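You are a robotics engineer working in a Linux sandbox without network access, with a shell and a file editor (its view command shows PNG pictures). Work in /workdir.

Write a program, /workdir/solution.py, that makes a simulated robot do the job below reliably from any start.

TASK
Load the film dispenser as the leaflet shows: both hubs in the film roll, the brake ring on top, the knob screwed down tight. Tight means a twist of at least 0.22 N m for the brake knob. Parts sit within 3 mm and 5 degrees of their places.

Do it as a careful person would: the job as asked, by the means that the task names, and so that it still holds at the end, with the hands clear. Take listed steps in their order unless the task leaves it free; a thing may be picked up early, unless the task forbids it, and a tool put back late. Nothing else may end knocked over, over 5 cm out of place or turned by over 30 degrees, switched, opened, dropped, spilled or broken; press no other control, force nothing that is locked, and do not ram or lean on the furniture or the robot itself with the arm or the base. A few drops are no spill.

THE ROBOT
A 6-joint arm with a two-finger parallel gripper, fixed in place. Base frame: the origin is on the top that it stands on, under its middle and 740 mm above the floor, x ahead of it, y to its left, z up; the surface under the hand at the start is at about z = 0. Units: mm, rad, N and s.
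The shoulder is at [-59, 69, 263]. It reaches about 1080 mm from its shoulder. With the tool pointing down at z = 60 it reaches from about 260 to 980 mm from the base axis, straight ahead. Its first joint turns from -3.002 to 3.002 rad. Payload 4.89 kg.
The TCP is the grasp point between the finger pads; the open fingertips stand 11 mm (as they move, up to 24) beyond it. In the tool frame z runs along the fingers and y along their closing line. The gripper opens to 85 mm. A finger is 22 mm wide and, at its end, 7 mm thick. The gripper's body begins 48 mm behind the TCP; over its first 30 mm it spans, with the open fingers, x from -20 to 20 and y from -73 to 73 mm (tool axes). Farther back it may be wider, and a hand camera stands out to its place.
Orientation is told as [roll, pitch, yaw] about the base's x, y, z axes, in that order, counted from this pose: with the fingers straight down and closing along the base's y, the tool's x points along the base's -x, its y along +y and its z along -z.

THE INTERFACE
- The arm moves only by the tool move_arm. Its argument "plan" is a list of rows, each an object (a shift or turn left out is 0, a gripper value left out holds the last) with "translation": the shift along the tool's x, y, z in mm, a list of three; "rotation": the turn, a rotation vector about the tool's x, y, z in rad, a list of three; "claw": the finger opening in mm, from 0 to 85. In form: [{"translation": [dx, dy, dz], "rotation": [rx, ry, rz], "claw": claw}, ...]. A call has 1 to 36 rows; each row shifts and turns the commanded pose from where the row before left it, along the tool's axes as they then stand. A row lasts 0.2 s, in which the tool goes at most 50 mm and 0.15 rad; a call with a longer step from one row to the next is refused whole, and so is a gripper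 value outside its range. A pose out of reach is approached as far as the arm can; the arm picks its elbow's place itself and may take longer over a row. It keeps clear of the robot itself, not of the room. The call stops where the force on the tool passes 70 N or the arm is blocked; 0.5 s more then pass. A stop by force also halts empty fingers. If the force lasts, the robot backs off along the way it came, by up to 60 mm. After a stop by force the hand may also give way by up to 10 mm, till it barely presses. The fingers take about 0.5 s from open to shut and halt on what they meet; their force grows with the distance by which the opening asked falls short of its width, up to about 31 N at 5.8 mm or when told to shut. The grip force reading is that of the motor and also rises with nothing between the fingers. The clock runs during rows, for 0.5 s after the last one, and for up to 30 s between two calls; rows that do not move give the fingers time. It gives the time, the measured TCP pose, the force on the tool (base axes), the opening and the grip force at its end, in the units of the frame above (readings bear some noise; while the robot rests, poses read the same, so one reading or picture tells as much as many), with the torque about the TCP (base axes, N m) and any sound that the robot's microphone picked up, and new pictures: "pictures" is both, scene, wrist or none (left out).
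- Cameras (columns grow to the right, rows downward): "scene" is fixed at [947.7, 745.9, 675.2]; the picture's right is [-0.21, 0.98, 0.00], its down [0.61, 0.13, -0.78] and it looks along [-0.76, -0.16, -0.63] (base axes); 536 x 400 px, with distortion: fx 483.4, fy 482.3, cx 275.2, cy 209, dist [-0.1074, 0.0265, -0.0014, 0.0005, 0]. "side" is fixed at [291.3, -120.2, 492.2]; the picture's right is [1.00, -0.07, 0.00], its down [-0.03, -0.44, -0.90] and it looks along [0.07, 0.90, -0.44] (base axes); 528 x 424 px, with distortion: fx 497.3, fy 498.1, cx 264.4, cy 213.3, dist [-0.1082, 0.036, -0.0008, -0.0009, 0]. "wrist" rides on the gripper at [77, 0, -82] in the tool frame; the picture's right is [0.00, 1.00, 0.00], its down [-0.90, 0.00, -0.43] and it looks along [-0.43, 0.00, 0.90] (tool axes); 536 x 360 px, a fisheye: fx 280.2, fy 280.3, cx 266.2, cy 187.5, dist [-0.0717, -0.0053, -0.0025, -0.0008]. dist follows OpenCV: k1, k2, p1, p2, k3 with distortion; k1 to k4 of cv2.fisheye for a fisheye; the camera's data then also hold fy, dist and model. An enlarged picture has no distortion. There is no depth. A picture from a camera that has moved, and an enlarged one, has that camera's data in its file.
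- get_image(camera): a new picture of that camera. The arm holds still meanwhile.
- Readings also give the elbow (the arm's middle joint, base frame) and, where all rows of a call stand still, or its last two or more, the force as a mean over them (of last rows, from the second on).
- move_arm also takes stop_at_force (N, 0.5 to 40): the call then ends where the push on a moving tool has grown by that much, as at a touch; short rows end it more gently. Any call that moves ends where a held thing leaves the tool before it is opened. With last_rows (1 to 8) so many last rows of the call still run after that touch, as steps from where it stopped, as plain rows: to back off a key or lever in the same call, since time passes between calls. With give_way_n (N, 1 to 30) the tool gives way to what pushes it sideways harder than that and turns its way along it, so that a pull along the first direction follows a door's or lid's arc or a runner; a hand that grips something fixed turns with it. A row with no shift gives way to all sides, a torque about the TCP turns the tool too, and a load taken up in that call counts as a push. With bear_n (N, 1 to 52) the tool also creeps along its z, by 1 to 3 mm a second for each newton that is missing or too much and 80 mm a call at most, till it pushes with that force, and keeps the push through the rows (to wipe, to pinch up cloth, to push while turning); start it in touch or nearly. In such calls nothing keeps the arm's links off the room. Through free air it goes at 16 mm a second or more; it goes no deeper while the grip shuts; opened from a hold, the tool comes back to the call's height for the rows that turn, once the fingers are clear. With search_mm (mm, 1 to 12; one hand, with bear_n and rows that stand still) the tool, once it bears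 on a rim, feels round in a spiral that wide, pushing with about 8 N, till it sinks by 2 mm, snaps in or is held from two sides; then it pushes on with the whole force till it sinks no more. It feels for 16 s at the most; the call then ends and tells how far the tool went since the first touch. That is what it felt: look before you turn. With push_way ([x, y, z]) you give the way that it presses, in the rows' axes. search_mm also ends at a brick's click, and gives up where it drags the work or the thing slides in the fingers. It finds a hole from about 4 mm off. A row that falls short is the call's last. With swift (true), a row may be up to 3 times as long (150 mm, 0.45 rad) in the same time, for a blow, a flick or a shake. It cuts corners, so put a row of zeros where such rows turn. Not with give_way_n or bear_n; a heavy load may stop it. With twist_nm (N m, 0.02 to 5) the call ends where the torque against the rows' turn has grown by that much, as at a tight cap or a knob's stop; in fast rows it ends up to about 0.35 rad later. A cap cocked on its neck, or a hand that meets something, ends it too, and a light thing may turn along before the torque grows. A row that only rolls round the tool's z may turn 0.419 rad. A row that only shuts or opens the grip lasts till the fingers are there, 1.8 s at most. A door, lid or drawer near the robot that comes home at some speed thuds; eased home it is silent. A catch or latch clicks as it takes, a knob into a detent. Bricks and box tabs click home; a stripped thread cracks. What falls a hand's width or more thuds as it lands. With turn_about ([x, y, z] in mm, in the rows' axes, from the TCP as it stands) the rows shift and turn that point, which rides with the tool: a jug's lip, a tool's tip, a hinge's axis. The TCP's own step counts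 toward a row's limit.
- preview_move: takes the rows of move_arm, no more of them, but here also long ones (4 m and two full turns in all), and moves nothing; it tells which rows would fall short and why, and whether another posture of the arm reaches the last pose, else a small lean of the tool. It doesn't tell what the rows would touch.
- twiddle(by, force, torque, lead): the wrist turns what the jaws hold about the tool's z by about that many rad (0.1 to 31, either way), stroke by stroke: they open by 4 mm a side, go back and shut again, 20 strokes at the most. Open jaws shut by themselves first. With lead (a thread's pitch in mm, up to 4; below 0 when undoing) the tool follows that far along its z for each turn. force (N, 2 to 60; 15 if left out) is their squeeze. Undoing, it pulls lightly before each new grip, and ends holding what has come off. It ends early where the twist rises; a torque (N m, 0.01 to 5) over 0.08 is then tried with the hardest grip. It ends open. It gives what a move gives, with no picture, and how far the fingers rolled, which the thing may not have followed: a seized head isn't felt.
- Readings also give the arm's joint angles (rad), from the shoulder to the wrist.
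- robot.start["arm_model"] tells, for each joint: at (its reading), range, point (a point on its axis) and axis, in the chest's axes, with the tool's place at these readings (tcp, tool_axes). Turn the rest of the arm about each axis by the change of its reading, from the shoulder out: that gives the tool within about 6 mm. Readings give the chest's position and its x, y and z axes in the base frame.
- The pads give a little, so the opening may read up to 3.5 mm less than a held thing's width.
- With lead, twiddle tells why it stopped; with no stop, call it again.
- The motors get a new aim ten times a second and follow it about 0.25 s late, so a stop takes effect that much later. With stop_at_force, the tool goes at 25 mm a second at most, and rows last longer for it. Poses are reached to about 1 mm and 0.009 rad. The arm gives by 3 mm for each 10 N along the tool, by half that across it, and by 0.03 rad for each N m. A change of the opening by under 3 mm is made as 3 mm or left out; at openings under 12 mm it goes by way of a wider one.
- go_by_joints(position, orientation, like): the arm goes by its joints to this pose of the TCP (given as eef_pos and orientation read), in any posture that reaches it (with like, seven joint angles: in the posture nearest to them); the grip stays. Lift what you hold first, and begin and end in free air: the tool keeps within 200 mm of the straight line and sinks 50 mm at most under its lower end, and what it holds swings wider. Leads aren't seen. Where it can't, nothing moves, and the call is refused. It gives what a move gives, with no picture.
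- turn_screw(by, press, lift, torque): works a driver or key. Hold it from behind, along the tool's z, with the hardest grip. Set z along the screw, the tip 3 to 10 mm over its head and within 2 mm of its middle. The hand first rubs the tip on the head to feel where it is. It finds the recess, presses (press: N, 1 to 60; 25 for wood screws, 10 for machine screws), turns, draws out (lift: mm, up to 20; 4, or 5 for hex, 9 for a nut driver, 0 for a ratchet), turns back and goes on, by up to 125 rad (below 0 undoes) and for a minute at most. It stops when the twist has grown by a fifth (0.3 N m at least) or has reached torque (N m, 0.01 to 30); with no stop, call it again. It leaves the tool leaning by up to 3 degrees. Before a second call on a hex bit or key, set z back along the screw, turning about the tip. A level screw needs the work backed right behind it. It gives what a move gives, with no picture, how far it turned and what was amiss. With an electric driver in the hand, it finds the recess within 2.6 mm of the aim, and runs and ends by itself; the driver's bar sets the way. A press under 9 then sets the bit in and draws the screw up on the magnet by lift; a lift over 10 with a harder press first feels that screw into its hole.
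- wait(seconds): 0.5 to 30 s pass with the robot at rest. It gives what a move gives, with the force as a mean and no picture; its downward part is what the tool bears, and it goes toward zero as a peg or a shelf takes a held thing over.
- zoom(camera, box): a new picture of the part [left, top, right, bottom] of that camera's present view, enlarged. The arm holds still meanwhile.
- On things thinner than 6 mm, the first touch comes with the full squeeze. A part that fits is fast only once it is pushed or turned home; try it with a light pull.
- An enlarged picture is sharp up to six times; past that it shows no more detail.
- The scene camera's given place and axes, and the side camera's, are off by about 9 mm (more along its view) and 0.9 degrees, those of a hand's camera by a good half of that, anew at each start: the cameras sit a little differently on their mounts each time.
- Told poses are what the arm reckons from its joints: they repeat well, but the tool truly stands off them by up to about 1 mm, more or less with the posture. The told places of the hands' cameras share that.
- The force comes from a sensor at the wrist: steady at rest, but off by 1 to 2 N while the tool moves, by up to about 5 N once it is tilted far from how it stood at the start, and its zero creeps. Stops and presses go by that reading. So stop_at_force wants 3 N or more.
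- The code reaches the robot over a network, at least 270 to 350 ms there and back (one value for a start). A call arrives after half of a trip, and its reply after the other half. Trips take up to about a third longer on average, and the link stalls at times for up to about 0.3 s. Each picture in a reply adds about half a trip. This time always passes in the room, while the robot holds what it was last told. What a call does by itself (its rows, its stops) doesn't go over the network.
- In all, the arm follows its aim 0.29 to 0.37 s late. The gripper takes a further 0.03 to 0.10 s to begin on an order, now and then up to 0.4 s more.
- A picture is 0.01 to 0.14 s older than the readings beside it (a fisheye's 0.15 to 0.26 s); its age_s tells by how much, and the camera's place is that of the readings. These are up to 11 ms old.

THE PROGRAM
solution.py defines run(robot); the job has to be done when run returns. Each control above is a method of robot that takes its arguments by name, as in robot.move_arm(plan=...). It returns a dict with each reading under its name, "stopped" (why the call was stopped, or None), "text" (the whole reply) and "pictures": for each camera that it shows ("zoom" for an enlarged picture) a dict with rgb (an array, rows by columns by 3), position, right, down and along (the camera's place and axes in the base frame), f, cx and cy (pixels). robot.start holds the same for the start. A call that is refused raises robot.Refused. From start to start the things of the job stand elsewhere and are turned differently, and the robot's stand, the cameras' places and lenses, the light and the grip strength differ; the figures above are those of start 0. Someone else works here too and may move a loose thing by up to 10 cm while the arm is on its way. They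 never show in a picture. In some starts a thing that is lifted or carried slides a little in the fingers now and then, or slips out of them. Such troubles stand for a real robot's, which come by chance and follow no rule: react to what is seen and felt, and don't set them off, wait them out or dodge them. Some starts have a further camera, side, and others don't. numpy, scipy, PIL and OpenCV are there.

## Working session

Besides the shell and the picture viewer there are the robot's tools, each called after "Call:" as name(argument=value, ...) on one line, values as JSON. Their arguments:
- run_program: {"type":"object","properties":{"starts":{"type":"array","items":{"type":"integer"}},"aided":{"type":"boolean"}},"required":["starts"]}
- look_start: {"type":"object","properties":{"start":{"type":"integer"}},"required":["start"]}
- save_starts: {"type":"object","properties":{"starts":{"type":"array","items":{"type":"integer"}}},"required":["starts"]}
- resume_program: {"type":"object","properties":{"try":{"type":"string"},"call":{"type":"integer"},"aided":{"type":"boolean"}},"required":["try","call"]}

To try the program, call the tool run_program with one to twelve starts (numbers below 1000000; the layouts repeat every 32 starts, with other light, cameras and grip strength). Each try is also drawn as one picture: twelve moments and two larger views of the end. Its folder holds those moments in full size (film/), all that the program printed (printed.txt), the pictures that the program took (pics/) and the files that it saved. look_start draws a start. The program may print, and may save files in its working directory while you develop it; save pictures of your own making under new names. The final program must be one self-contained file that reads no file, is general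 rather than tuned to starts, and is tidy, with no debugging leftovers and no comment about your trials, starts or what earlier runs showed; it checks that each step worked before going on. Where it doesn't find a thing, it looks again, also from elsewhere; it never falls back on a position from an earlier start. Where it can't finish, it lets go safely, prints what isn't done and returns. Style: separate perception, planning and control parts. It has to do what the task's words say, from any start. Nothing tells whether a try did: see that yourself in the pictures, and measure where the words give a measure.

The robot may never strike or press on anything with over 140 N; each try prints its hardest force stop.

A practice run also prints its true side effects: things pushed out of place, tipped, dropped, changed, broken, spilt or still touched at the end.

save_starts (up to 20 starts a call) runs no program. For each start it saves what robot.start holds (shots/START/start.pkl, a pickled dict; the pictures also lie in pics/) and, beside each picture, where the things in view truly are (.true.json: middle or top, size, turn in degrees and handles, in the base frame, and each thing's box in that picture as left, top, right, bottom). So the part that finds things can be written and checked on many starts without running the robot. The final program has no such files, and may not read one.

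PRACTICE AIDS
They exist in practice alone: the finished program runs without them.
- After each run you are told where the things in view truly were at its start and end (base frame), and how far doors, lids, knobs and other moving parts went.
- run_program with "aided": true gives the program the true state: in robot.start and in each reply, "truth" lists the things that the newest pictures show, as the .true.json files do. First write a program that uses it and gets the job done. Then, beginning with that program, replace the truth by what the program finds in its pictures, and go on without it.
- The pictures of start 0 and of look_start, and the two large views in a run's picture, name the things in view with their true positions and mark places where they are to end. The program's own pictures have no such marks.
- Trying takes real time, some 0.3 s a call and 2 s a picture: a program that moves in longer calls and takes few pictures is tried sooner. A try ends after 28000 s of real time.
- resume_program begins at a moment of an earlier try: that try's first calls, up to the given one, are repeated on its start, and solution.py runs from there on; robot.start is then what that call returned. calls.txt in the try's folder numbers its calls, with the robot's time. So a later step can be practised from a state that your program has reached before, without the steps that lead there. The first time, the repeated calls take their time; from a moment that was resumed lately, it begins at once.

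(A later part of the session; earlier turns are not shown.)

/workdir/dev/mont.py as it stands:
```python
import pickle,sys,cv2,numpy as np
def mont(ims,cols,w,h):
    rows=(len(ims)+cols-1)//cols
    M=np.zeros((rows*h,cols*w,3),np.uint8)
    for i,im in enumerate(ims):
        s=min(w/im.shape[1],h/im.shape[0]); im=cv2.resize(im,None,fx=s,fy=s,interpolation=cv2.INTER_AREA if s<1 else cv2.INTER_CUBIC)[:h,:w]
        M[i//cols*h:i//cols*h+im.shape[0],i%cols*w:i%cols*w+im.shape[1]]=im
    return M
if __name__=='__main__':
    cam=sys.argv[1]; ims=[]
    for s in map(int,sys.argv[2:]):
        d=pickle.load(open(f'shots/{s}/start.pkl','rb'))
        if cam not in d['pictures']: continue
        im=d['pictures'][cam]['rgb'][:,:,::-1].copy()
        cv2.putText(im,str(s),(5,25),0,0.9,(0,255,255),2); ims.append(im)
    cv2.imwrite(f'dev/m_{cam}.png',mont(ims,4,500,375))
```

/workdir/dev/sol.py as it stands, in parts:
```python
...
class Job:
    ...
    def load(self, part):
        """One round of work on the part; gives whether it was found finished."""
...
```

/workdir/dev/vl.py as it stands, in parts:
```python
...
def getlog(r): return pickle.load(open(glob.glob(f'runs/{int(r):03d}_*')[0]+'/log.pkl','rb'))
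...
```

```bash
cd /workdir; cat dev/src/06_control.py; cat dev/debug.py
```

```text
# ======================================================================================
# Control
# ======================================================================================

class Setback(Exception):
    """A step did not go as planned. The job looks again and goes on from what it finds."""


class Arm:
    """Moves the arm and the fingers, and keeps the latest readings."""

    def __init__(self, robot):
        self.robot = robot
        self.load = None
        self.missed = []         # poses that it did not get to
        self.note(robot.start)

    def note(self, reply):
        """Take in a reply; gives why the call was stopped, if it was."""
        axes = Rotation.from_euler("xyz", reply["orientation"]).as_matrix() @ tool_axes(0.0, 0.0)
        self.pose = frame(axes, reply["eef_pos"])
        self.force, self.torque = np.array(reply["force"]), np.array(reply["wrist_torque"])
        self.opening = float(np.clip(reply["grip_width"], 0, WIDEST_OPENING))
        if self.load and (self.opening < 6 or "left the tool" in (reply["stopped"] or "")):
            part, self.load = self.load.part, None
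            raise Setback(f"the {part.name} left the fingers")
        return reply["stopped"]

    def blockers(self, subject):
        blockers = [(solid, self.pose) for solid in hand_model(round(self.opening)).solids]
        if self.load and self.load.part is not subject:
            blockers += [(solid, self.pose @ self.load.pose) for solid in self.load.part.solids]
        return blockers

    def follow(self, poses, **guards):
        """Pass through the poses, one to a row; gives whether a guard or an obstacle stopped it."""
        poses = np.concatenate([self.pose[None], poses])
        rows = [{"translation": step[:3, 3].tolist(), "rotation": rotation_vector(step[:3, :3]).tolist()}
                for step in np.linalg.inv(poses[:-1]) @ poses[1:]]
        return any(self.note(self.robot.move_arm(plan=rows[first:first + 36], pictures="none", **guards))
                   for first in range(0, len(rows), 36))

    def slide(self, goal, step=20.0, **guards):
        """Go straight to the goal, so many millimetres to a row."""
        change = np.r_[(goal - self.pose)[:3, 3], rotation_vector(goal[:3, :3] @ self.pose[:3, :3].T)]
        count = int(max(length(change[:3]) / step, length(change[3:]) / 0.1)) + 1
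        return self.follow([nudged(self.pose, change * (row + 1) / count) for row in range(count)], **guards)

    def set_opening(self, opening):
        if abs(opening - self.opening) > 3:
            self.note(self.robot.move_arm(plan=[{"claw": float(opening)}], pictures="none"))

    def let_go(self):
        self.load = None
        self.set_opening(min(self.opening + 18, WIDEST_OPENING))

    def twiddle(self, angle, torque):
        """Turn what is between the fingers down its thread; gives whether the twist rose to the torque."""
        stop = self.note(self.robot.twiddle(by=angle, force=15, torque=torque, lead=THREAD_PITCH))
        if stop and "rose to the torque" not in stop:
            raise Setback(f"the turning ended early: {stop}")
        return bool(stop)

    def pause(self, seconds):
        self.note(self.robot.wait(seconds=seconds))


# ======================================================================================
# The job
# ======================================================================================

ATTEMPTS = 14                # for one part, counting each turning over and each new grip
SEAT_TOLERANCE = 2.0
AIMED_TWIST = 1.4 * TIGHT_TWIST


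class Job:
    def __init__(self, robot):
        self.robot = robot
        self.arm = Arm(robot)
        self.room = Room()
        self.eyes = Eyes(robot, self.arm, self.room)
        self.planner = Planner(Kinematics(robot.start), self.room, self.arm)
        self.release_tilt = None     # how the part in the fingers is to be set down, if not on the spindle
        self.knob_tight = False

    # ---- moving about

    def travel(self, goal):
        """Go to the goal by a clear route; the way down among the things is felt for."""
        legs = None if goal is None else self.planner.route(goal)
        if legs is None:
            self.arm.missed += [] if goal is None else [goal]
            raise Setback("there is no clear way to the next pose")
        feeling = legs[-1:] if self.planner.lowest(goal) < HOVER - 10 else []
        brisk = [pose for leg in legs[:len(legs) - len(feeling)] for pose in [*leg[2:-1:3], leg[-1], leg[-1]]]
        stopped = bool(brisk) and self.arm.follow(brisk)
        if feeling and not stopped:
            stopped = self.arm.follow(self.planner.sweep(self.arm.pose, goal), stop_at_force=12)
        if stopped or length(apply(self.arm.pose, 100 * np.eye(3)) - apply(goal, 100 * np.eye(3))).max() > 12:
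            self.arm.missed.append(goal)
            raise Setback("the arm did not get to its pose")

    def rise(self):
        height = HOVER - self.planner.lowest(self.arm.pose)
        if height > 0:
            self.arm.slide(self.planner.kinematics.within_reach(shifted(self.arm.pose, height * UP)))

    def look_at(self, target, aim, lean=0.0, roll=None):
        if not self.arm.load and self.planner.lowest(self.arm.pose) > HOVER - 10:
            self.arm.set_opening(WIDEST_OPENING)
        self.travel(self.planner.viewpoint(target, aim, lean, roll))

    def persist(self, step, *arguments):
        """Repeat the step until it says that it is done; gives whether it got there."""
        for _ in range(ATTEMPTS):
            try:
                if step(*arguments):
                    return True
            except (Setback, self.robot.Refused) as trouble:
                print(f"Setback: {trouble}.")
        return False

    # ---- finding things

    def places_to_search(self, thing, last):
        """(target, wrist roll) for each further look: where it was, where the fixed cameras hint, then all over."""
        if last is not None:
            yield last[:3, 3], None
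        for roll in (-1.5, 1.5):
            for camera in self.eyes.fixed:
                for spot in self.eyes.spots(thing, camera)[:2]:
                    yield spot, roll
            for x in (-350, 0, 350):
                yield point_of(self.room.leaflet, (x, -250 + 70 * roll, 0)), roll

    def locate(self, thing):
        last = self.room.places.pop(thing, None)
        pose = self.eyes.scan(thing)
        for target, roll in () if pose is not None else self.places_to_search(thing, last):
            try:
                self.look_at(target, (-30, 0, 260), roll=roll)
            except Setback:
                continue
            pose = self.eyes.scan(thing)
            if pose is not None:
                break
        if pose is None:
            raise Setback(f"the {thing.name} is nowhere to be seen")
        self.room.note(thing, pose)

    def find_leaflet(self):
        """Place the leaflet, which is the one tall obstacle: roughly from afar, then with the wrist camera."""
        found = max((find_leaflet(self.eyes.wide(camera)) for camera in self.eyes.fixed), key=lambda found: found.merit)
        self.room.leaflet = found.pose
        return True

    def calibrate(self):
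        """Find the dispenser and see it from several sides, which shows how the wrist camera truly sits."""
        stack = self.room.stack
        self.locate(stack)
        looks = []
        for aim, lean, roll in (((-25, 0, 240), 0.0, 1.8), ((10, 60, 190), 0.3, 0.6),
                                ((-30, -70, 250), -0.3, -0.6), ((0, 0, 180), 0.0, -1.8)):
            self.look_at(point_of(self.room.places[stack], (0, 25, 60)), aim, lean, roll)
            pose = self.eyes.confirm(stack, self.room.places[stack], 35 if len(looks) < 2 else 15)
            if pose is not None:
                looks.append((self.arm.pose, pose))
                self.room.note(stack, pose)
        if len(looks) < 3:
            raise Setback("the dispenser was not seen well from enough sides")
        self.room.note(stack, self.eyes.calibrate(looks))
        return True

    def survey(self):
        self.look_at(point_of(self.room.leaflet, (0, -80, 0)), (-20, 0, 420))
        found = find_leaflet(self.eyes.wide())
        if found.merit > SURE:
            self.room.leaflet = found.pose
        for part in PARTS:
            pose = self.eyes.scan(part)
            if pose is not None:
                self.room.note(part, pose)
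        for part in PARTS:
            if part not in self.room.places:
                self.locate(part)
        return True

    def check_place(self, thing, reach):
        """See again where the thing is; gives how far that is from where it was thought to be."""
        before = self.room.places[thing]
        pose = self.eyes.confirm(thing, before, reach)
        if pose is None:
            self.locate(thing)
            raise Setback(f"the {thing.name} was not where it had been seen")
        self.room.note(thing, pose)
        return length(point_of(pose, thing.middle) - point_of(before, thing.middle))

    def inspect_spindle(self, part):
        """Note the part's pose if it is on the spindle."""
        self.look_at(self.room.spindle + (part.seat + part.middle[2]) * UP, (-10, 0, max(140, 230 - part.seat)), -0.3)
        self.room.places[part] = frame(origin=self.room.spindle + part.seat * UP)
        try:
            self.check_place(self.room.stack, 15)
        finally:
            del self.room.places[part]
        pose = self.eyes.on_spindle(part)
        if pose is not None:
            self.room.note(part, pose)

    # ---- handling a part

    def pick_up(self, part):
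        pick = self.planner.pick(part)
        if pick is None:
            self.locate(part)
            raise Setback(f"the fingers cannot get at the {part.name}")
        planned_for, standoff = self.room.places[part], frame(origin=-STANDOFF * UP)
        self.arm.set_opening(approach_opening(pick.width))
        self.travel(pick.tool @ standoff)
        if self.check_place(part, 20) > 12:
            raise Setback(f"the {part.name} was not where it had been seen")
        tool = realigned(pick.tool, planned_for, self.room.places[part])
        self.arm.slide(tool @ standoff)
        if self.arm.slide(tool, 5, stop_at_force=6) and length((self.arm.pose - tool)[:3, 3]) > 3:
            self.arm.missed.append(tool)
            self.arm.slide(tool @ standoff)
            raise Setback(f"the hand met something on its way to the {part.name}")
        if self.check_place(part, 8) > 4:
            self.arm.slide(tool @ standoff)
            raise Setback(f"the {part.name} is not between the fingers")
        self.arm.set_opening(0)
        pose = upright(part, self.room.places.pop(part))
        if abs(self.arm.opening - pick.width) > 4.5:
            self.arm.set_opening(approach_opening(pick.width))
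            self.arm.slide(tool @ standoff)
            raise Setback(f"the fingers did not close on the {part.name} as they should")
        self.arm.load, self.release_tilt = Load(part, np.linalg.inv(self.arm.pose) @ pose), pick.release_tilt

    def held_pose(self):
        return self.arm.pose @ self.arm.load.pose

    def set_down(self, part):
        """Rest the held part on a free spot of the bench."""
        grip = np.linalg.inv(self.arm.load.pose)
        grip = frame(turn("z", -yaw_of(grip))) @ grip
        tool = cheapest(*self.planner.setting_down(part, grip[None], self.release_tilt, self.arm.opening))
        self.travel(None if tool is None else shifted(tool, 15 * UP))
        self.arm.slide(shifted(tool, -4 * UP), 2, stop_at_force=4)
        self.arm.let_go()
        self.arm.slide(self.arm.pose @ frame(origin=-STANDOFF * UP))
        self.arm.pause(1.0)
        self.locate(part)

    def with_foot_at(self, height):
        """The tool pose that has the held part upright on the spindle's axis."""
        return realigned(self.arm.pose, self.held_pose(), frame(origin=self.room.spindle + height * UP))

    def foot_height(self):
        return self.held_pose()[2, 3] - self.room.spindle[2]

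    def thread(self, part):
        """Bring the held part over the spindle and feel it onto the tip."""
        seated = cheapest(*self.planner.threading(part, np.linalg.inv(self.arm.load.pose)[None]))
        if seated is None:
            self.release_tilt = 0.0
            raise Setback(f"the {part.name} cannot go on the spindle as it is held")
        self.travel(self.planner.hover(part, seated))
        if self.check_place(self.room.stack, 20) > 12:
            raise Setback("the dispenser was not where it had been seen")
        self.arm.slide(self.with_foot_at(HOVER))
        load = self.eyes.in_hand(self.arm.load)
        if load is None:
            self.arm.pause(0.5)
            self.release_tilt = 0.0
            raise Setback(f"it is not clear how the {part.name} sits in the fingers")
        self.arm.load = load
        if tilt_of(self.held_pose()) > 0.12:
            raise Setback(f"the {part.name} has turned in the fingers")
        self.arm.slide(self.with_foot_at(SPINDLE_TOP + 8), 5)
        self.arm.slide(self.with_foot_at(SPINDLE_TOP + 3), 2, stop_at_force=4)
        if self.arm.slide(self.with_foot_at(SPINDLE_TOP - 12), 2, stop_at_force=4) and self.foot_height() > SPINDLE_TOP - 5:
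            self.rise()
            raise Setback(f"the {part.name} met the tip of the spindle")

    def push_home(self, part):
        """Take the held part down the spindle to its seat, pushing harder where it sticks."""
        forces = [6, 15, 30]
        while forces:
            left = self.foot_height() - part.seat
            height, step = (max(left - 45, 6), 5) if left > 8 else (-4, 2)
            stopped = self.arm.slide(self.with_foot_at(part.seat + height), step, stop_at_force=forces[0])
            if self.foot_height() < part.seat + SEAT_TOLERANCE:
                break
            if stopped:
                del forces[0]
        self.arm.let_go()

    def screw_down(self):
        self.arm.load = None
        self.knob_tight = any(self.arm.twiddle(12, AIMED_TWIST) for _ in range(5))

    def load(self, part):
        """One round of work on the part; gives whether it was found finished."""
        if self.room.stack not in self.room.places:
            self.locate(self.room.stack)
        if not self.arm.load:
            if part not in self.room.places:
                self.rise()
                self.inspect_spindle(part)
            if part not in self.room.places:
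                self.locate(part)
            if self.is_seated(part) and (part is not KNOB or self.knob_tight):
                self.room.count_loaded(part)
                return True
            self.pick_up(part)
        if not self.is_threaded(self.held_pose()):
            self.arm.slide(shifted(self.arm.pose, 20 * UP), 10)
            if self.release_tilt is not None:
                self.set_down(part)
                return False
            self.thread(part)
        if part is KNOB:
            self.screw_down()
        else:
            self.push_home(part)
        return False

    def is_threaded(self, pose):
        x, y, z = pose[:3, 3] - self.room.spindle
        return np.hypot(x, y) < 3 and z < SPINDLE_TOP - 5 and tilt_of(pose) < 0.08

    def is_seated(self, part):
        pose = upright(part, self.room.places[part])
        return self.is_threaded(pose) and abs(pose[2, 3] - self.room.spindle[2] - part.seat) < SEAT_TOLERANCE

    def work(self):
        if all(self.persist(step) for step in (self.find_leaflet, self.calibrate, self.survey)):
            all(self.persist(self.load, part) for part in PARTS)
        left = [part.name for part in PARTS[self.room.loaded:]]
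        print("Not done: " + ", ".join(left) + "." if left else "The dispenser is loaded and its knob is tight.")


def run(robot):
    Job(robot).work()


# ---------------- development recorder
import pickle as _pk, time as _time, traceback as _tb
np.set_printoptions(precision=1, suppress=True, linewidth=220)
_LOG=[]; _TR={}; _J=[]; _BEST={}
_N={'film roll':'stretch film roll'}
class _Rec:
    def __init__(s,r): s._r=r; s.start=r.start; s.Refused=r.Refused; s.n=0; s.t=0
    def __getattr__(s,name):
        f=getattr(s._r,name)
        def g(**k):
            r=f(**k); s.n+=1
            for t in r.get('truth') or []: _TR[t['name']]=t
            if 'eef_pos' in r and name not in('zoom','get_image'):
                s.t=r['time_s']
                ex=[l[:110] for l in r['text'].split('\n') if l.split(':')[0] not in("joints allow a turn about the tool's z of",'time_s','eef_pos','orientation','force','wrist_torque','grip_width','gripper_force','joint angles','elbow','chest position','chest axes','mean force')]
                ex=[e.split(':')[0]+' FORCE' if 'changed by as much' in e else e for e in ex]
                print('    #%d'%s.n,name[:4],len(k.get('plan',[])),'t%.0f'%r['time_s'],np.array(r['eef_pos']),'F',r['force'],'Tz',r['wrist_torque'][2],'w',r['grip_width'],*ex)
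            return r
        return g
_match=match
def match(thing,guess,view,slack):
    m=_match(thing,guess,view,slack)
    if id(view) not in _BEST:
        _BEST[id(view)]=e=dict(keep=view,name=thing.name,n=_J[0].room.loaded,merit=-1,call=_J[0].robot.n,pic=view.pic,vpose=view.pose,tool=_J[0].arm.pose,opening=_J[0].arm.opening,truth=dict(_TR),places={t.name:p for t,p in _J[0].room.places.items()}); _LOG.append(e)
    e=_BEST[id(view)]
    if m.merit>e['merit']: e.update(merit=m.merit,pose=m.pose,guess=guess,slack=slack)
    return m
_vi=View.__init__
def _vinit(s,p,m=None): _vi(s,p,m); s.pic=p
View.__init__=_vinit
def _wrap(name):
    f=getattr(Eyes,name)
    def g(s,th,*a,**k):
        n0=len(_LOG); t=_time.process_time(); r=f(s,th,*a,**k); P=r; x=''
        if name=='in_hand':
            if r is not None: P=s.arm.pose@r.pose; x=f'slid {(r.pose-th.pose)[:3,3]} y {r.pose[1,3]:.1f} {np.degrees(r.pose[:3,2]-th.pose[:3,2])}'
            th=th.part
        if name=='confirm' and r is not None: x=f'moved {(r-a[0])[:3,3]}'
        if name=='on_spindle' and r is not None: x=f'off {r[:3,3]-s.room.spindle-th.seat*UP}'
        T=_TR.get(_N.get(th.name,th.name))
        if T and P is not None:
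            c=(th.points.min(0)+th.points.max(0))/2 if th in PARTS else (0,27.5,80.4)
            x+=f" ERR {point_of(P,c)-T['centre']} tilt {T['tilt']}"
        elif T: x+=f" true {T['centre']} tilt {T['tilt']}"
        print('  ',name,th.name,'log',len(_LOG)-1,'m %.2f'%(_LOG[-1]['merit'] if len(_LOG)>n0 else -1),None if P is None else f'{P[:3,3]} t{np.degrees(tilt_of(P)):.1f}',x,'%.1fs'%(_time.process_time()-t))
        for e in _LOG[n0:]: e['keep']._gradients={}; e['keep'].__dict__.pop('tones',None); e['kind']=name
        return r
    setattr(Eyes,name,g)
for _n in('confirm','examine','on_spindle','in_hand'): _wrap(_n)
def _say(cls,name,after=None):
    f=getattr(cls,name)
    def g(s,*a,**k):
        if not after: print(name.upper(),*[x.name for x in a if isinstance(x,Thing)])
        r=f(s,*a,**k)
        if after: print(' ',name,after(s,r,*a))
        return r
    setattr(cls,name,g)
for _n in('locate','pick_up','thread','set_down','inspect_spindle','screw_down'): _say(Job,_n)
_say(Eyes,'calibrate',lambda s,r,*a:f'{s.mount_error[:3,3]} {rotation_vector(s.mount_error[:3,:3])*1000} {r[:3,3]}')
_say(Planner,'pick',lambda s,r,*a:r and f'lean {np.arcsin(r.tool[2,0]):.2f} roll {s.kinematics.roll(r.tool):.1f} w {r.width} release {r.release_tilt}')
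_lg=Arm.let_go
def _let(s):
    if s.load: print('  let_go foot %.1f'%((s.pose@s.load.pose)[2,3]-s.load.part.seat))
    _lg(s)
Arm.let_go=_let
_fl=find_leaflet
def find_leaflet(v):
    r=_fl(v); print('  leaflet %.2f'%r.merit,r.pose[:2,3],np.degrees(bearing(r.pose[:3,0]))); return r
def _main(job): job.work()
def run(robot):
    job=Job(_Rec(robot)); _J.append(job)
    try: _main(job)
    finally:
        for e in _LOG: e.pop('keep')
        _pk.dump(_LOG,open('log.pkl','wb')); print('END t',job.robot.t,'calls',job.robot.n)
```

View /workdir/start0/pics/000_scene.png

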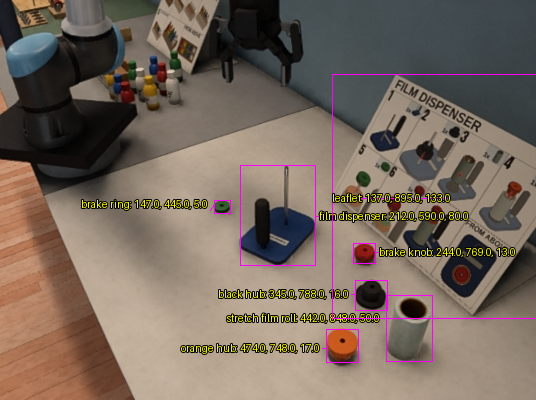

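```bash
cd /workdir; ls runs/008_start4; cat dev/vl.py dev/plan.py dev/common.py; head -c 5000 runs/008_start4/printed.txt
```

```text
calls.txt
film
film.png
log.pkl
pics
printed.txt
solution.py
import sys,pickle,glob; sys.path.insert(0,'dev')
from sol import *
from mont import mont
def thing_of(e): return dispenser_with(e['n']) if e['name']=='film dispenser' else [p for p in PARTS if p.name==e['name']][0]
def view_of(e):
    v=View(e['pic']); v.pose=e['vpose']; v.blockers=[(s,e['tool']) for s in hand_model(round(e['opening'])).solids]
    for n,p in e['places'].items():
        if n!=e['name']: v.blockers+=[(s,p) for s in thing_of(dict(name=n,n=e['n'])).solids]
    return v
def getlog(r): return pickle.load(open(glob.glob(f'runs/{int(r):03d}_*')[0]+'/log.pkl','rb'))
def draw(e,label,pose=None):
    v=view_of(e); im=(255*(v.rgb/255.)**.6).astype(np.uint8)[:,:,::-1].copy()
    _,px,nr=outline(thing_of(e),e['pose'] if pose is None else pose,v,8)
    if len(px):
        o,f=edge_offsets(v,px,nr,3)
        for q,ok in zip(px,f&(abs(o)<1.5)): cv2.circle(im,tuple(np.round(q).astype(int)),2,(0,255,0) if ok else (255,0,255),-1)
    cv2.putText(im,label,(5,22),0,.7,(0,255,255),2); return im
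def save(ims):
    k=6 if len(ims)>15 else 5 if len(ims)>8 else 4 if len(ims)>3 else len(ims); w=min(500,1900//k)
    cv2.imwrite('dev/a.png',mont(ims,k,w,w))
if __name__=='__main__':
    ims=[]
    for a in sys.argv[1:]:
        r,_,ii=a.partition(':'); L=getlog(r)
        for i in (map(int,ii.split(',')) if ii else range(len(L))): e=L[i]; ims.append(draw(e,f"{r}:{i} {e.get('kind')} {e['merit']:.2f}"))
    save(ims)
import sys,pickle,time; sys.path.insert(0,'dev')
exec(''.join(open(f'dev/src/{f}').read() for f in['01_head.py','02_models.py','03_fit.py','04_eyes.py','05_plan.py']))
from common import load
np.set_printoptions(precision=2,suppress=True,linewidth=200)
K={'black hub':BLACK_HUB,'stretch film roll':ROLL,'orange hub':ORANGE_HUB,'brake ring':RING,'brake knob':KNOB}
LF=pickle.load(open('dev/leaf.pkl','rb'))
class A: missed=[]; load=None; opening=85
def setup(s):
    d,T=load(s); kin=Kinematics(d); room=Room(); room.leaflet=LF[s]; a=A(); a.pose=frame(tool_axes(0,0),d['eef_pos'])
    D=T['film dispenser']; R=turn('z',np.radians(D['yaw'])); room.note(room.stack,frame(R,np.array(D['centre'])*[1,1,0]+R@[0,-27.5,0]))
    for n,k in K.items(): room.note(k,frame(origin=np.array(T[n]['centre'])*[1,1,0]))
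    return d,kin,room,a,Planner(kin,room,a)
def go(pl,g):
    if g is None: return 'N'
    r=pl.route(g); pl.arm.pose=g
    return 'X' if r is None else str(len(r))
if __name__=='__main__':
  for s in range(32):
    d,kin,room,a,pl=setup(s); t=time.time()
    if s==0: print(kin.solve(a.pose[None])[0],d['joint angles'])
    line=f'{s} '+go(pl,pl.viewpoint(point_of(room.leaflet,(0,-60,60)),(-30,0,330),0.0))
    for aim,lean,roll in(((-25,0,220),0,0),((10,60,170),.3,-1.8),((-50,-60,240),0,1.8)):
        line+=go(pl,pl.viewpoint(point_of(room.places[room.stack],(0,25,60)),aim,lean,roll))
    for part in PARTS:
        p=pl.pick(part); line+=' | '
        if p is None or p.release_tilt is not None: line+='NOPICK'; room.count_loaded(part); continue
        a.opening=approach_opening(p.width); line+=go(pl,p.tool@frame(origin=-STANDOFF*UP))
        j,sp,l=kin.solve(p.tool[None]); g=pl.gaps(p.tool[None],l,a.opening,places=pl.others(part)).min()
        a.load=Load(part,np.linalg.inv(p.tool)@room.places.pop(part)); a.opening=p.width; a.pose=shifted(p.tool,20*UP)
        q=cheapest(*pl.threading(part,np.linalg.inv(a.load.pose)[None])); line+=go(pl,pl.hover(part,q))
        j2,sp2,l=kin.solve(q[None]); pls=pl.others(part); pls[DISPENSER]=pls.pop(room.stack); g2=pl.gaps(q[None],l,a.opening+20,places=pls).min()
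        a.load=None; room.count_loaded(part); a.opening+=20; a.pose=shifted(q,max(HOVER-pl.lowest(q),30)*UP)
        line+=go(pl,pl.viewpoint(room.spindle+(part.seat+part.middle[2])*UP,(-10,0,max(130,250-part.seat)),-0.3))
        line+=' l%+.2f s%.2f/%.2f g%2.0f/%2.0f'%(np.arcsin(p.tool[2,0]),sp[0],sp2[0],g,g2)
    print(line,'%.0fs'%(time.time()-t),flush=True)
import pickle,json,numpy as np
def load(s):
    d=pickle.load(open(f'/workdir/shots/{s}/start.pkl','rb'))
    T={}
    for c in ['scene','wrist','side']:
        try: t=json.load(open(f'/workdir/shots/{s}/pics/000_{c}.true.json'))
        except Exception: continue
        for o in t['things']: T[o['name']]=o
    return d,T
  leaflet 0.99 [262. 860.] 50.00000000000001
  leaflet 0.94 [280. 884.] 48.00000000000001
LOCATE film dispenser
   examine film dispenser log 0 m 0.90 [213.2 495.2 -11.7] t0.2  ERR [  6.2   4.8 -11.4] tilt 0 0.3s
    #5 move 12 t8 [175.3 528.  287.8] F [-0.2, 0.5, 0.1] Tz 0.01 w 85.1
   confirm film dispenser log 1 m 0.96 [213.3 489.  -11.2] t0.1 moved [ 0.1 -6.2  0.5] ERR [  6.3  -1.7 -10.8] tilt 0 0.2s
    #7 move 14 t12 [272.6 462.7 227.7] F [-0.5, -0.8, -0.5] Tz -0.03 w 85.1
   confirm film dispenser log 2 m 0.08 None  true [246.0, 570.0, 80.0] tilt 0 0.2s
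    #9 move 14 t16 [ 99.  422.5 278.1] F [0.4, 1.2, 0.0] Tz -0.01 w 85.1
   confirm film dispenser log 3 m 0.18 None  true [246.0, 570.0, 80.0] tilt 0 0.2s
    #11 move 17 t22 [193.1 504.3 228.8] F [-0.6, 0.1, 0.4] Tz 0.01 w 85.1
   confirm film dispenser log 4 m 0.16 None  true [246.0, 570.0, 80.0] tilt 0 0.2s
Setback: the dispenser was not seen well from enough sides.
LOCATE film dispenser
   examine film dispenser log 5 m 0.96 [262.1 551.3 -10.1] t0.2  ERR [-6.2 -2.3 -9.7] tilt 0 0.3s
    #15 move 33 t31 [223.4 583.6 289.5] F [0.0, -0.3, 0.1] Tz 0.01 w 85.1
   confirm film dispenser log 6 m 0.87 [273.7 552.3 -11. ] t0.1 moved [11.5  1.  -1. ] ERR [  5.7  -1.4 -10.6] tilt 0 0.2s
    #17 move 14 t36 [332.5 526.3 227.7] F [-0.4, -0.8, -0.3] Tz -0.03 w 85.1
   confirm film dispenser log 7 m 0.98 [269.1 557.3 -11.8] t0.2 moved [-4.6  5.  -0.8] ERR [  1.1   4.  -11.5] tilt 0 0.2s
    #19 move 16 t41 [179.2 470.2 277.4] F [0.8, 1.0, 0.1] Tz 0.01 w 85.1
   confirm film dispenser log 8 m 0.92 [264.4 562.   -9.3] t0.1 moved [-4.7  4.7  2.5] ERR [-3.6  8.5 -8.9] tilt 0 0.2s
    #21 move 15 t46 [244.  577.2 230.6] F [-0.3, 0.3, 0.8] Tz 0.0 w 85.1
   confirm film dispenser log 9 m 0.97 [261.4 552.  -10.6] t0.2 moved [ -2.9 -10.   -1.3] ERR [ -6.9  -1.6 -10.3] tilt 0 0.2s
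  calibrate [ -3.7  -1.  -12.4] [-2.4  2.  -4.4] [267.7 553.9  -0. ]
    #23 move 13 t50 [221.4 780.8 408. ] F [0.2, 0.7, 0.5] Tz -0.02 w 85.1
  leaflet 0.95 [280. 860.] 50.00000000000001
   examine black hub log 10 m 0.84 [331.7 724.9   0.2] t0.0  ERR [-0.3 -0.1  0.2] tilt 0 0.1s
   examine film roll log 11 m 0.62 [517.6 654.    8.6] t20.7  ERR [ 9.9 -5.   5.4] tilt 0 0.7s
   examine orange hub log 12 m 0.95 [487.3 840.5   0.1] t0.0  ERR [-0.7 -0.5  0.1] tilt 0 0.1s
   examine brake ring log 13 m 0.94 [380.5 823.3   0.1] t0.0  ERR [-0.5  0.3  0.1] tilt 0 0.1s
   examine brake knob log 14 m 0.89 [354.6 541.   -0. ] t0.0  ERR [-1.4 -0.  -0.5] tilt 0 0.2s
PICK_UP black hub
  pick lean -0.75 roll -1.5 w 37.4 release None
    #35 move 1 t61 [221.4 780.7 408. ] F [0.5, 0.7, 0.4] Tz -0.03 w 59.2
    #36 move 15 t65 [362.6 692.1 205. ] F [0.2, 0.2, -0.9] Tz -0.02 w 59.2
    #37 move 11 t71 [362.1 693.3  76.5] F [0.7, 0.4, -0.4] Tz 0.03 w 59.2
   confirm black hub log 15 m 1.00 [331.8 725.4   0.2] t0.0 moved [ 0.1  0.4 -0. ] ERR [-0.2  0.3  0.2] tilt 0 0.2s
    #39 move 1 t73 [363.2 693.4  76.7] F [1.1, 0.5, -1.2] Tz 0.07 w 59.2
    #40 move 11 t76 [336.7 719.5  36.1] F [1.0, 0.3, -0.3] Tz 0.04 w 59.2
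   confirm black hub log 16 m 0.89 [331.7 725.4   0.3] t0.2 moved [-0.1  0.1  0.1] ERR [-0.3  0.4  0.3] tilt 0 0.2s
    #42 move 1 t79 [336.8 719.5  36.3] F [0.9, -0.3, -0.5] Tz -0.02 w 36.8
    #43 move 3 t81 [336.6 719.5  56.4] F [0.6, 0.5, -1.7] Tz 0.02 w 36.8
THREAD black hub
    #44 move 15 t85 [313.1 509.5 219.2] F [0.4, 0.7, -1.5] Tz 0.03 w 36.8
   confirm film dispenser log 17 m 0.91 [268.1 553.3  -0.2] t0.1 moved [ 0.4 -0.6 -0.2] ERR [ 0.  -0.5  0.2] tilt 0 0.2s
    #46 move 3 t87 [273.5 546.9 218.5] F [0.7, 0.0, -0.9] Tz 0.01 w 36.8
   in_hand black hub log 18 m 0.87 [267.6 553.  182.2] t0.5 slid [-0.4  0.4  0.6] y -0.0 [-0.2  0.1  0.1] ERR [-1.5  0.9  0.2] tilt 0 0.1s
    #48 move 3 t90 [274.8 547.1 205.3] F [0.8, -0.2, -1.3] Tz -0.01 w 36.8
    #49 move 3 t91 [274.  548.  200.1] F [0.6, 0.3, -1.0] Tz 0.01 w 36.8
    #50 move 8 t94 [273.5 548.3 190.1] F [-0.8, 1.4, -2.2] Tz 0.03 w 36.8 stopped in row 7 FORCE
    #51 move 10 t96 [273.5 548.1 177.3] F [0.8, 0.4, -2.2] Tz 0.03 w 36.8 stopped in row 5 FORCE
    #52 move 9 t98 [273.3 548.4 132.6] F [-5.4, 5.4, 2.2] Tz 0.05 w 36.8
    #53 move 9 t101 [273.5 548.   88.4] F [-8.4, 7.5, 3.2] Tz 0.03 w 36.8
    #54 move 7 t104 [274.6 547.1  55.5] F [-8.2, 8.0, 2.6] Tz 0.04 w 36.8
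    #55 move 5 t106 [274.5 546.9  50.1] F [-9.4, 5.6, 13.9] Tz 0.07 w 36.8
  let_go foot -0.1
    #56 move 1 t107 [274.5 546.9  50. ] F [0.2, 0.0, -1.0] Tz -0.03 w 54.7
    #57 move 8 t110 [275.1 546.9 200.2] F [1.1, 0.6, -1.6] Tz 0.06 w 54.7
INSPECT_SPINDLE black hub
    #58 move 1 t111 [275.1 547.  200.2] F [1.0, 0.3, -1.4] Tz 0.04 w 85.1
    #59 move 9 t114 [320.1 502.1 231.5] F [0.1, 0.6, -0.6] Tz -0.02 w 85.1
   confirm film dispenser log 19 m 0.88 [268.5 553.   -0.4] t0.1 moved [ 0.5 -0.3 -0.1] ERR [-0.5  0.3  0.1] tilt 0 0.2s
   on_spindle black hub log 20 m 0.92 [269.  552.4  13.9] t0.0 off [ 0.5 -0.6  0.2] ERR [ 0.   0.4 -0.1] tilt 0 0.3s
PICK_UP film roll
  pick lean -
```

```bash
cd /workdir; tail -c +5000 runs/008_start4/printed.txt | cut -c1-190 | sed 's/  */ /g'
```

```text
-0.01 roll -1.8 w 56 release None
 #62 move 1 t118 [320.1 502. 231.5] F [0.1, 0.3, -0.6] Tz -0.01 w 78.4
 #63 move 10 t121 [487.9 668.3 196.5] F [-0.4, -0.1, 0.3] Tz -0.01 w 78.4
 #64 move 4 t123 [488.4 669.2 157. ] F [-0.6, 1.1, 0.4] Tz 0.01 w 78.4
 confirm film roll log 21 m 0.33 None true [492.0, 667.0, 50.0] tilt 0 0.2s
LOCATE film roll
 examine film roll log 22 m 0.02 None true [492.0, 667.0, 50.0] tilt 0 0.8s
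 examine film roll log 23 m 0.17 None true [492.0, 667.0, 50.0] tilt 0 0.7s
 examine film roll log 24 m 1.00 [492.1 667.1 -0.3] t0.0 ERR [ 0.1 0.1 -0.3] tilt 0 0.2s
Setback: the film roll was not where it had been seen.
PICK_UP film roll
 pick lean -0.00 roll -1.9 w 56 release None
 #70 move 1 t130 [492.4 666.8 151.5] F [-0.1, 0.7, 0.4] Tz 0.0 w 78.4
 confirm film roll log 25 m 0.97 [492. 666.9 0.3] t0.1 moved [-0. -0.2 0.6] ERR [ 0.1 -0.1 0.3] tilt 0 0.3s
 #72 move 1 t132 [492.3 666.8 152.2] F [-0.2, 0.2, 0.5] Tz 0.0 w 78.4
 #73 move 12 t135 [491.7 667.2 97.2] F [0.6, 0.6, 0.6] Tz 0.0 w 78.4
 confirm film roll log 26 m 0.97 [492.1 667.2 0.5] t0.1 moved [0.1 0.3 0.2] ERR [0.2 0.1 0.5] tilt 0 0.2s
 #75 move 1 t138 [491.7 667.1 97.4] F [0.0, 0.2, 0.7] Tz 0.0 w 55.2
 #76 move 3 t140 [491.5 667. 117.3] F [-0.6, 0.7, -1.0] Tz -0.02 w 55.2
THREAD film roll
 #77 move 17 t143 [330.4 600.7 280.4] F [0.5, 0.7, 0.0] Tz 0.0 w 0.0 heard: thud stopped in row 12: the held thing left the tool; the commanded pose is now the measured one
Setback: the film roll left the fingers.
INSPECT_SPINDLE film roll
 #78 move 1 t145 [330.3 600.7 280.4] F [0.5, 0.9, -0.3] Tz -0.01 w 85.1
 #79 move 8 t148 [329.2 518.1 267. ] F [0.3, 0.1, -0.3] Tz -0.01 w 85.1
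 confirm film dispenser log 27 m 0.95 [268.6 552.8 -0.4] t0.1 moved [ 0.1 -0.3 -0. ] ERR [-0.4 0.1 0.1] tilt 0 0.3s
 on_spindle film roll log 29 m 0.26 None true [397.0, 627.0, 50.0] tilt 0 0.8s
LOCATE film roll
 examine film roll log 30 m 0.90 [397.2 627.3 -0.3] t0.0 ERR [ 0.2 0.2 -0.3] tilt 0 0.1s
PICK_UP film roll
 pick lean 0.00 roll -1.8 w 56 release None
 #85 move 1 t154 [329.2 518.1 267. ] F [0.3, 0.1, -0.5] Tz -0.02 w 78.1
 #86 move 8 t156 [397.8 627.2 196.1] F [0.7, -0.8, 0.2] Tz 0.0 w 78.1
 #87 move 4 t159 [397.8 627.3 152.3] F [-0.3, -0.2, 0.7] Tz 0.0 w 78.1
 confirm film roll log 31 m 0.97 [397.2 627.3 0.4] t0.1 moved [-0.1 0. 0.7] ERR [0.2 0.2 0.4] tilt 0 0.3s
 #89 move 1 t161 [396.5 627.2 152.5] F [0.6, 0.4, 0.5] Tz 0.0 w 78.1
 #90 move 12 t165 [397.3 626.8 96.9] F [0.1, -0.3, 0.9] Tz 0.0 w 78.1
 confirm film roll log 32 m 0.97 [397.1 627.6 0.5] t0.2 moved [-0. 0.3 0.1] ERR [0.2 0.5 0.5] tilt 0 0.2s
 #92 move 1 t167 [397.8 626.7 97.1] F [-0.1, 0.5, 0.4] Tz 0.02 w 55.7
 #93 move 3 t169 [397.6 626.5 117.2] F [0.0, 0.2, -1.5] Tz 0.0 w 55.7
THREAD film roll
 #94 move 14 t173 [229.5 563.6 278.7] F [-0.2, 0.1, -1.4] Tz 0.0 w 55.7
 confirm film dispenser log 33 m 0.94 [268.9 552.6 0.2] t0.0 moved [ 0.3 -0.1 0.5] ERR [-0.3 -0.1 0.6] tilt 0 0.3s
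 #96 move 3 t175 [269.5 551.5 279.5] F [-0.5, 0.4, -0.9] Tz 0.0 w 55.7
 in_hand film roll log 34 m 0.90 [269.5 550.7 183. ] t0.4 slid [ 0.6 0.9 -0.1] y 0.6 [ 0. -0.2 0. ] ERR [ 0.4 0.1 -0. ] tilt 0 0.1s
 #98 move 3 t178 [269.1 552.8 266.1] F [0.2, 0.4, -0.2] Tz 0.0 w 55.7
 #99 move 3 t179 [269.3 553. 261.3] F [0.1, 0.1, -0.7] Tz 0.0 w 55.7
 #100 move 8 t182 [269.2 552.4 245. ] F [0.3, 0.7, -0.1] Tz -0.01 w 55.7
 #101 move 10 t185 [268.5 552.5 199.3] F [-0.2, 0.5, -0.4] Tz 0.01 w 55.7
 #102 move 10 t188 [269.3 552. 154.8] F [0.1, 0.7, -0.9] Tz 0.01 w 55.7
 #103 move 6 t190 [269.1 552.6 126.6] F [0.5, 0.3, -0.3] Tz 0.0 w 55.7
 #104 move 5 t192 [269.5 553. 121.1] F [0.0, 0.8, 1.6] Tz 0.0 w 55.7 stopped in row 5 FORCE
 let_go foot 0.6
 #105 move 1 t194 [269.5 553. 121.1] F [0.4, 0.6, 1.1] Tz 0.0 w 73.9
 #106 move 4 t195 [268.8 553.2 198.3] F [0.2, 0.4, -0.4] Tz -0.02 w 73.9
INSPECT_SPINDLE film roll
 #107 move 1 t197 [268.8 553.2 198.1] F [-0.1, 0.2, -0.4] Tz -0.02 w 85.1
 #108 move 8 t199 [329.9 517.1 268.2] F [1.1, 0.2, -0.9] Tz 0.01 w 85.1
 confirm film dispenser log 35 m 0.85 [268.7 552.9 -0.4] t0.0 moved [-0.2 0.3 -0.6] ERR [-0.5 0.2 -0. ] tilt 0 0.3s
 on_spindle film roll log 36 m 0.98 [269.4 553.3 24.5] t0.2 off [0.7 0.3 1. ] ERR [0.6 0.2 0.5] tilt 0 0.3s
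PICK_UP orange hub
 pick lean -0.23 roll -0.5 w 50 release None
 #111 move 1 t203 [329.9 517.2 268.2] F [0.8, -0.5, -1.0] Tz -0.02 w 72.0
 #112 move 13 t206 [485.5 827.4 199.2] F [0.2, 0.6, 0.3] Tz -0.01 w 72.0
 #113 move 9 t211 [485.7 827.5 100.4] F [0.5, 0.8, 0.7] Tz -0.01 w 72.0
 confirm orange hub log 37 m 0.98 [487.4 841.3 -0. ] t0.0 moved [ 0.1 0.8 -0.1] ERR [-0.6 0.3 -0. ] tilt 0 0.2s
 #115 move 1 t213 [484.4 828.4 100.6] F [0.5, 0.1, -0.2] Tz 0.0 w 72.0
 #116 move 11 t217 [488. 840.5 47.2] F [0.3, 0.8, 0.3] Tz -0.01 w 72.0
 confirm orange hub log 38 m 0.94 [487.1 840.9 0.1] t0.0 moved [-0.2 -0.3 0.2] ERR [-0.9 -0.1 0.1] tilt 0 0.2s
 #118 move 1 t219 [488.1 840.6 47.6] F [0.4, 0.7, 0.3] Tz -0.02 w 49.9
 #119 move 2 t221 [487.9 840.5 67. ] F [0.2, 1.0, -0.3] Tz -0.05 w 49.9
THREAD orange hub
 #120 move 19 t226 [272.8 567.3 231.5] F [1.0, 1.2, 0.1] Tz 0.01 w 49.9
 confirm film dispenser log 39 m 0.94 [269. 553.5 -0.2] t0.1 moved [0.3 0.6 0.2] ERR [-0.3 0.6 0.2] tilt 0 0.3s
 #122 move 1 t228 [269.8 552.9 229.8] F [1.0, 1.5, 0.6] Tz 0.01 w 49.9
 in_hand orange hub log 40 m 0.94 [269.8 553.2 182.5] t0.1 slid [-0.1 -0.9 -0.1] y -0.1 [ 0. 0.1 -0. ] ERR [-0.3 0.2 0.5] tilt 0 0.1s
 #124 move 3 t230 [269.4 553.1 215.9] F [0.4, 1.0, 0.6] Tz -0.01 w 49.9
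 #125 move 3 t232 [269.6 553.4 211.9] F [0.2, 1.2, 0.3] Tz -0.01 w 49.9
 #126 move 8 t234 [269.1 553.3 196.3] F [0.2, 0.7, 0.2] Tz 0.0 w 49.9
 #127 move 9 t237 [269. 553.1 153.9] F [0.3, 0.2, 0.6] Tz -0.02 w 49.9
 #128 move 5 t239 [269.1 553.2 149.6] F [-0.1, 0.7, 1.0] Tz -0.02 w 49.9 stopped in row 5 FORCE
 let_go foot 0.3
 #129 move 1 t240 [269.1 553.2 149.5] F [-0.1, 1.1, 0.1] Tz -0.03 w 68.0
 #130 move 3 t242 [268.9 553. 202. ] F [0.0, 0.6, -0.4] Tz -0.03 w 68.0
INSPECT_SPINDLE orange hub
 #131 move 1 t243 [268.9 553.1 202. ] F [0.3, 0.5, -0.4] Tz -0.02 w 84.8
 #132 move 3 t245 [255.8 504.2 251. ] F [0.4, 1.8, 0.0] Tz -0.02 w 84.8
 confirm film dispenser log 41 m 0.94 [269. 553.4 -0.1] t0.0 moved [-0. -0.1 0.1] ERR [-0.2 0.6 0.3] tilt 0 0.3s
 on_spindle orange hub log 42 m 0.97 [269.1 553.6 102.4] t0.3 off [0.1 0.2 0.5] ERR [0.1 0.5 0.4] tilt 0 0.3s
PICK_UP brake ring
 pick lean 0.00 roll -0.4 w 36 release None
 #135 move 1 t249 [255.9 504.3 250.7] F [0.3, 1.9, -0.3] Tz -0.02 w 57.9
 #136 move 13 t252 [379.2 823.7 202.7] F [0.0, 0.1, 0.7] Tz 0.0 w 57.9
 #137 move 11 t258 [380.9 823.9 81. ] F [0.1, 0.2, 0.6] Tz 0.01 w 57.9
 confirm brake ring log 43 m 0.93 [380.4 823.5 0.6] t0.0 moved [-0.1 0.1 0.5] ERR [-0.6 0.5 0.6] tilt 0 0.2s
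 #139 move 1 t260 [379.9 823.9 80.3] F [0.1, 0.1, 0.6] Tz 0.02 w 57.9
 #140 move 11 t263 [381.6 823.5 26. ] F [0.4, 0.6, 1.3] Tz 0.0 w 57.9
 confirm brake ring log 44 m 0.95 [380.5 823.3 0.7] t0.0 moved [ 0.1 -0.2 0. ] ERR [-0.5 0.3 0.7] tilt 0 0.2s
 #142 move 1 t266 [381.7 823.5 26.1] F [0.2, 0.3, 1.2] Tz 0.01 w 36.0
 #143 move 3 t268 [381.7 823.1 45.6] F [0.0, 0.3, 0.0] Tz -0.01 w 36.0
THREAD brake ring
 #144 move 16 t272 [270.6 603.3 208.1] F [0.0, 0.9, -0.2] Tz 0.0 w 35.5
 confirm film dispenser log 45 m 0.91 [268.8 552.9 0. ] t0.1 moved [-0.2 -0.5 0.1] ERR [-0.4 0.3 0.4] tilt 0 0.3s
 #146 move 3 t274 [269.7 553.1 208.6] F [-0.2, 0.3, 0.4] Tz 0.0 w 35.5
 in_hand brake ring log 46 m 0.86 [269.7 553.2 183.1] t0.3 slid [-0.4 -1.1 0. ] y 0.1 [-0.2 0.1 0. ] ERR [-0.4 0.2 0.1] tilt 0 0.1s
 #148 move 3 t277 [269.7 553.1 193.8] F [-0.1, 0.0, 0.8] Tz 0.01 w 35.5
 #149 move 3 t278 [268.8 552.6 189.7] F [0.4, 0.5, 0.8] Tz 0.0 w 35.5
 #150 move 8 t281 [268.9 552.6 175.2] F [-0.2, 0.5, 0.5] Tz 0.0 w 35.5
 #151 move 2 t282 [268.8 552.6 167.1] F [-0.2, 0.0, 1.4] Tz 0.01 w 35.5
 #152 move 5 t284 [268.7 552.6 162. ] F [0.8, 0.7, 1.5] Tz 0.0 w 35.5 stopped in row 5 FORCE
 let_go foot 0.5
 #153 move 1 t286 [268.7 552.5 161.9] F [0.3, 0.6, 0.9] Tz 0.01 w 53.6
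 #154 move 3 t287 [268.7 552.3 203.6] F [0.1, 0.5, 0.4] Tz -0.01 w 53.6
INSPECT_SPINDLE brake ring
 #155 move 1 t289 [268.7 552.3 203.6] F [0.2, 0.5, 0.4] Tz 0.0 w 85.1
 #156 move 4 t291 [255.9 503.8 271.6] F [-0.1, 1.4, 0.4] Tz -0.05 w 85.1
 confirm film dispenser log 47 m 0.93 [268.8 553.3 -0.1] t0.1 moved [ 0.1 0.3 -0.2] ERR [-0.3 0.6 0.2] tilt 0 0.3s
 on_spindle brake ring log 48 m 0.98 [268.9 552.9 136.1] t0.0 off [ 0. -0.3 0.2] ERR [-0.1 -0.1 0.1] tilt 0 0.3s
PICK_UP brake knob
 pick lean 0.00 roll 1.7 w 42 release None
 #159 move 1 t294 [255. 503.8 271.6] F [0.3, 1.8, 0.3] Tz -0.03 w 64.3
 #160 move 20 t299 [355.6 541.8 201.2] F [-0.1, -0.1, 0.3] Tz -0.01 w 64.3
 #161 move 10 t305 [353.5 540. 82.4] F [-0.1, 0.4, 1.1] Tz 0.02 w 64.3
 confirm brake knob log 49 m 0.67 [355.6 541.3 -0.3] t0.1 moved [ 1. 0.3 -0.2] ERR [-0.4 0.3 -0.8] tilt 0 0.2s
 #163 move 1 t306 [355.6 541.3 81.2] F [-0.1, 0.1, 0.5] Tz 0.01 w 64.3
 #164 move 11 t310 [355.6 541.5 28.4] F [-0.4, 0.0, 0.9] Tz 0.0 w 64.3
 confirm brake knob log 50 m 0.69 [355.5 541.1 0.3] t0.0 moved [-0.1 -0.2 0.5] ERR [-0.5 0.1 -0.2] tilt 0 0.2s
 #166 move 1 t313 [355.6 541.5 28.5] F [-0.1, -0.1, 3.2] Tz 0.01 w 41.6
 #167 move 3 t314 [355.5 541.6 47.6] F [0.0, 0.4, -0.4] Tz -0.01 w 41.6
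THREAD brake knob
 #168 move 36 t322 [218.7 556.5 211.4] F [0.2, 0.1, -0.2] Tz 0.0 w 41.6
 #169 move 3 t324 [218.8 556.4 211.3] F [0.2, 0.5, -0.2] Tz 0.0 w 41.6
 confirm film dispenser log 51 m 0.92 [268.9 552.7 -0. ] t0.1 moved [ 0. -0.5 0.1] ERR [-0.3 0.1 0.4] tilt 0 0.3s
 #171 move 3 t326 [269.2 552.6 211.1] F [-0.4, 0.6, 0.2] Tz 0.0 w 41.6
 in_hand brake knob log 52 m 0.72 [269.4 552.7 182.9] t0.5 slid [ 0.3 0.1 -0. ] y -0.2 [-0.2 -0. 0. ] ERR [0.3 0.7 0.4] tilt 0 0.6s
 #173 move 3 t329 [269.2 552.8 197.1] F [-0.1, 0.5, 1.0] Tz 0.0 w 41.6
 #174 move 3 t331 [268.2 552.8 192.9] F [-0.3, 0.6, 0.4] Tz 0.01 w 41.6
 #175 move 8 t333 [269.2 552.6 182. ] F [-0.5, 0.1, 1.2] Tz 0.01 w 41.6 stopped in row 7 FORCE
SCREW_DOWN
 #176 twid 0 t376 [269. 552.1 179.9] F [0.3, 0.8, 0.3] Tz -0.01 w 61.6 fingers rolled: 12.008 strokes: 5
 #177 twid 0 t431 [268.7 550.5 178.3] F [-0.5, 0.3, 0.7] Tz -0.01 w 61.6 fingers rolled: 12.008 strokes: 6
 #178 twid 0 t478 [268.8 550.9 175.1] F [-0.5, 0.2, 0.1] Tz 0.01 w 62.1 fingers rolled: 12.008 strokes: 5
 #179 twid 0 t503 [268.8 549.7 174.9] F [0.1, -0.3, -0.3] Tz 0.0 w 61.6 fingers rolled: 1.868 strokes: 3 stopped: the twist at the wrist rose to the torque asked for
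 #180 move 1 t505 [268.8 549.7 175.1] F [0.1, -1.0, 1.2] Tz -0.21 w 40.3
 #181 move 3 t506 [268.9 549.7 175. ] F [0.3, 2.5, -0.6] Tz 0.28 w 40.3
 roll 0.409
 #182 move 3 t508 [269.1 549.6 174.9] F [-0.2, 1.4, -0.3] Tz 0.22 w 40.3
 roll 0.401
 #183 move 3 t510 [269.1 549.6 174.8] F [-0.7, -2.1, 2.1] Tz 0.0 w 40.3
 roll 0.396
 #184 move 3 t512 [269.3 549.4 174.7] F [2.6, 2.0, -0.2] Tz 0.43 w 40.3
 roll 0.382
 #185 move 1 t513 [269.1 549.3 174.6] F [0.0, -0.2, 0.0] Tz 0.01 w 58.4
 #186 move 2 t514 [268.9 549.3 203.3] F [-0.6, 0.1, -0.4] Tz 0.0 w 58.4
INSPECT_SPINDLE brake knob
 #187 move 1 t516 [268.9 549.3 203.3] F [-0.5, -0.1, -0.5] Tz -0.01 w 85.1
 #188 move 4 t518 [224.7 527.1 294.4] F [-0.1, 1.3, 0.1] Tz -0.04 w 85.1
 confirm film dispenser log 53 m 0.91 [269.1 549.8 -0.1] t0.1 moved [ 0.2 -2.9 -0.1] ERR [-0.3 0. 0.3] tilt 0 0.3s
 on_spindle brake knob log 54 m 0.68 [268.8 549.6 146.1] t0.3 off [-0.3 -0.2 0.2] ERR [-0.1 0.6 0.6] tilt 0 0.6s
The dispenser is loaded and its knob is tight.
END t 517.5 calls 190
```

```bash
cd /workdir; python - <<'E'
import re
s=open('dev/debug.py').read()
s=s.replace("print(","_p(")
s=s.replace("_LOG=[]; _TR={}","import builtins as _bi\n_OUT=[]\ndef _p(*a): _OUT.append(' '.join(' '.join(str(x).split()) for x in a))\ndef print(*a): _p('>>',*a); _bi.print('[%d]'%_J[0].robot.n,*a)\n_LOG=[]; _TR={}")
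s=s.replace("_p('END t',job.robot.t,'calls',job.robot.n)","print('END t',job.robot.t); open('debug.txt','w').write('\\n'.join(_OUT)+'\\n')")
open('dev/debug.py','w').write(s)
s=open('dev/vl.py').read()
s=s.replace("""def getlog(r): return pickle.load(open(glob.glob(f'runs/{int(r):03d}_*')[0]+'/log.pkl','rb'))""","""def getlog(r):
    r,_,s=str(r).partition('.'); return pickle.load(open(glob.glob(f'runs/{int(r):03d}_start{s or "*"}')[0]+'/log.pkl','rb'))""")
open('dev/vl.py','w').write(s)
E
python dev/vl.py 8.4:49,50,52,54,11,18; du -sh runs/*; df -h . | tail -1
```

```text
15M	runs/002_start13
16M	runs/004_start10
70M	runs/005_start15
34M	runs/006_start4
54M	runs/007_start27
75M	runs/008_start10
74M	runs/008_start4
82M	runs/008_start6
14M	runs/009_start4
/dev/vda        252G  2.0G   80G   3% /
```

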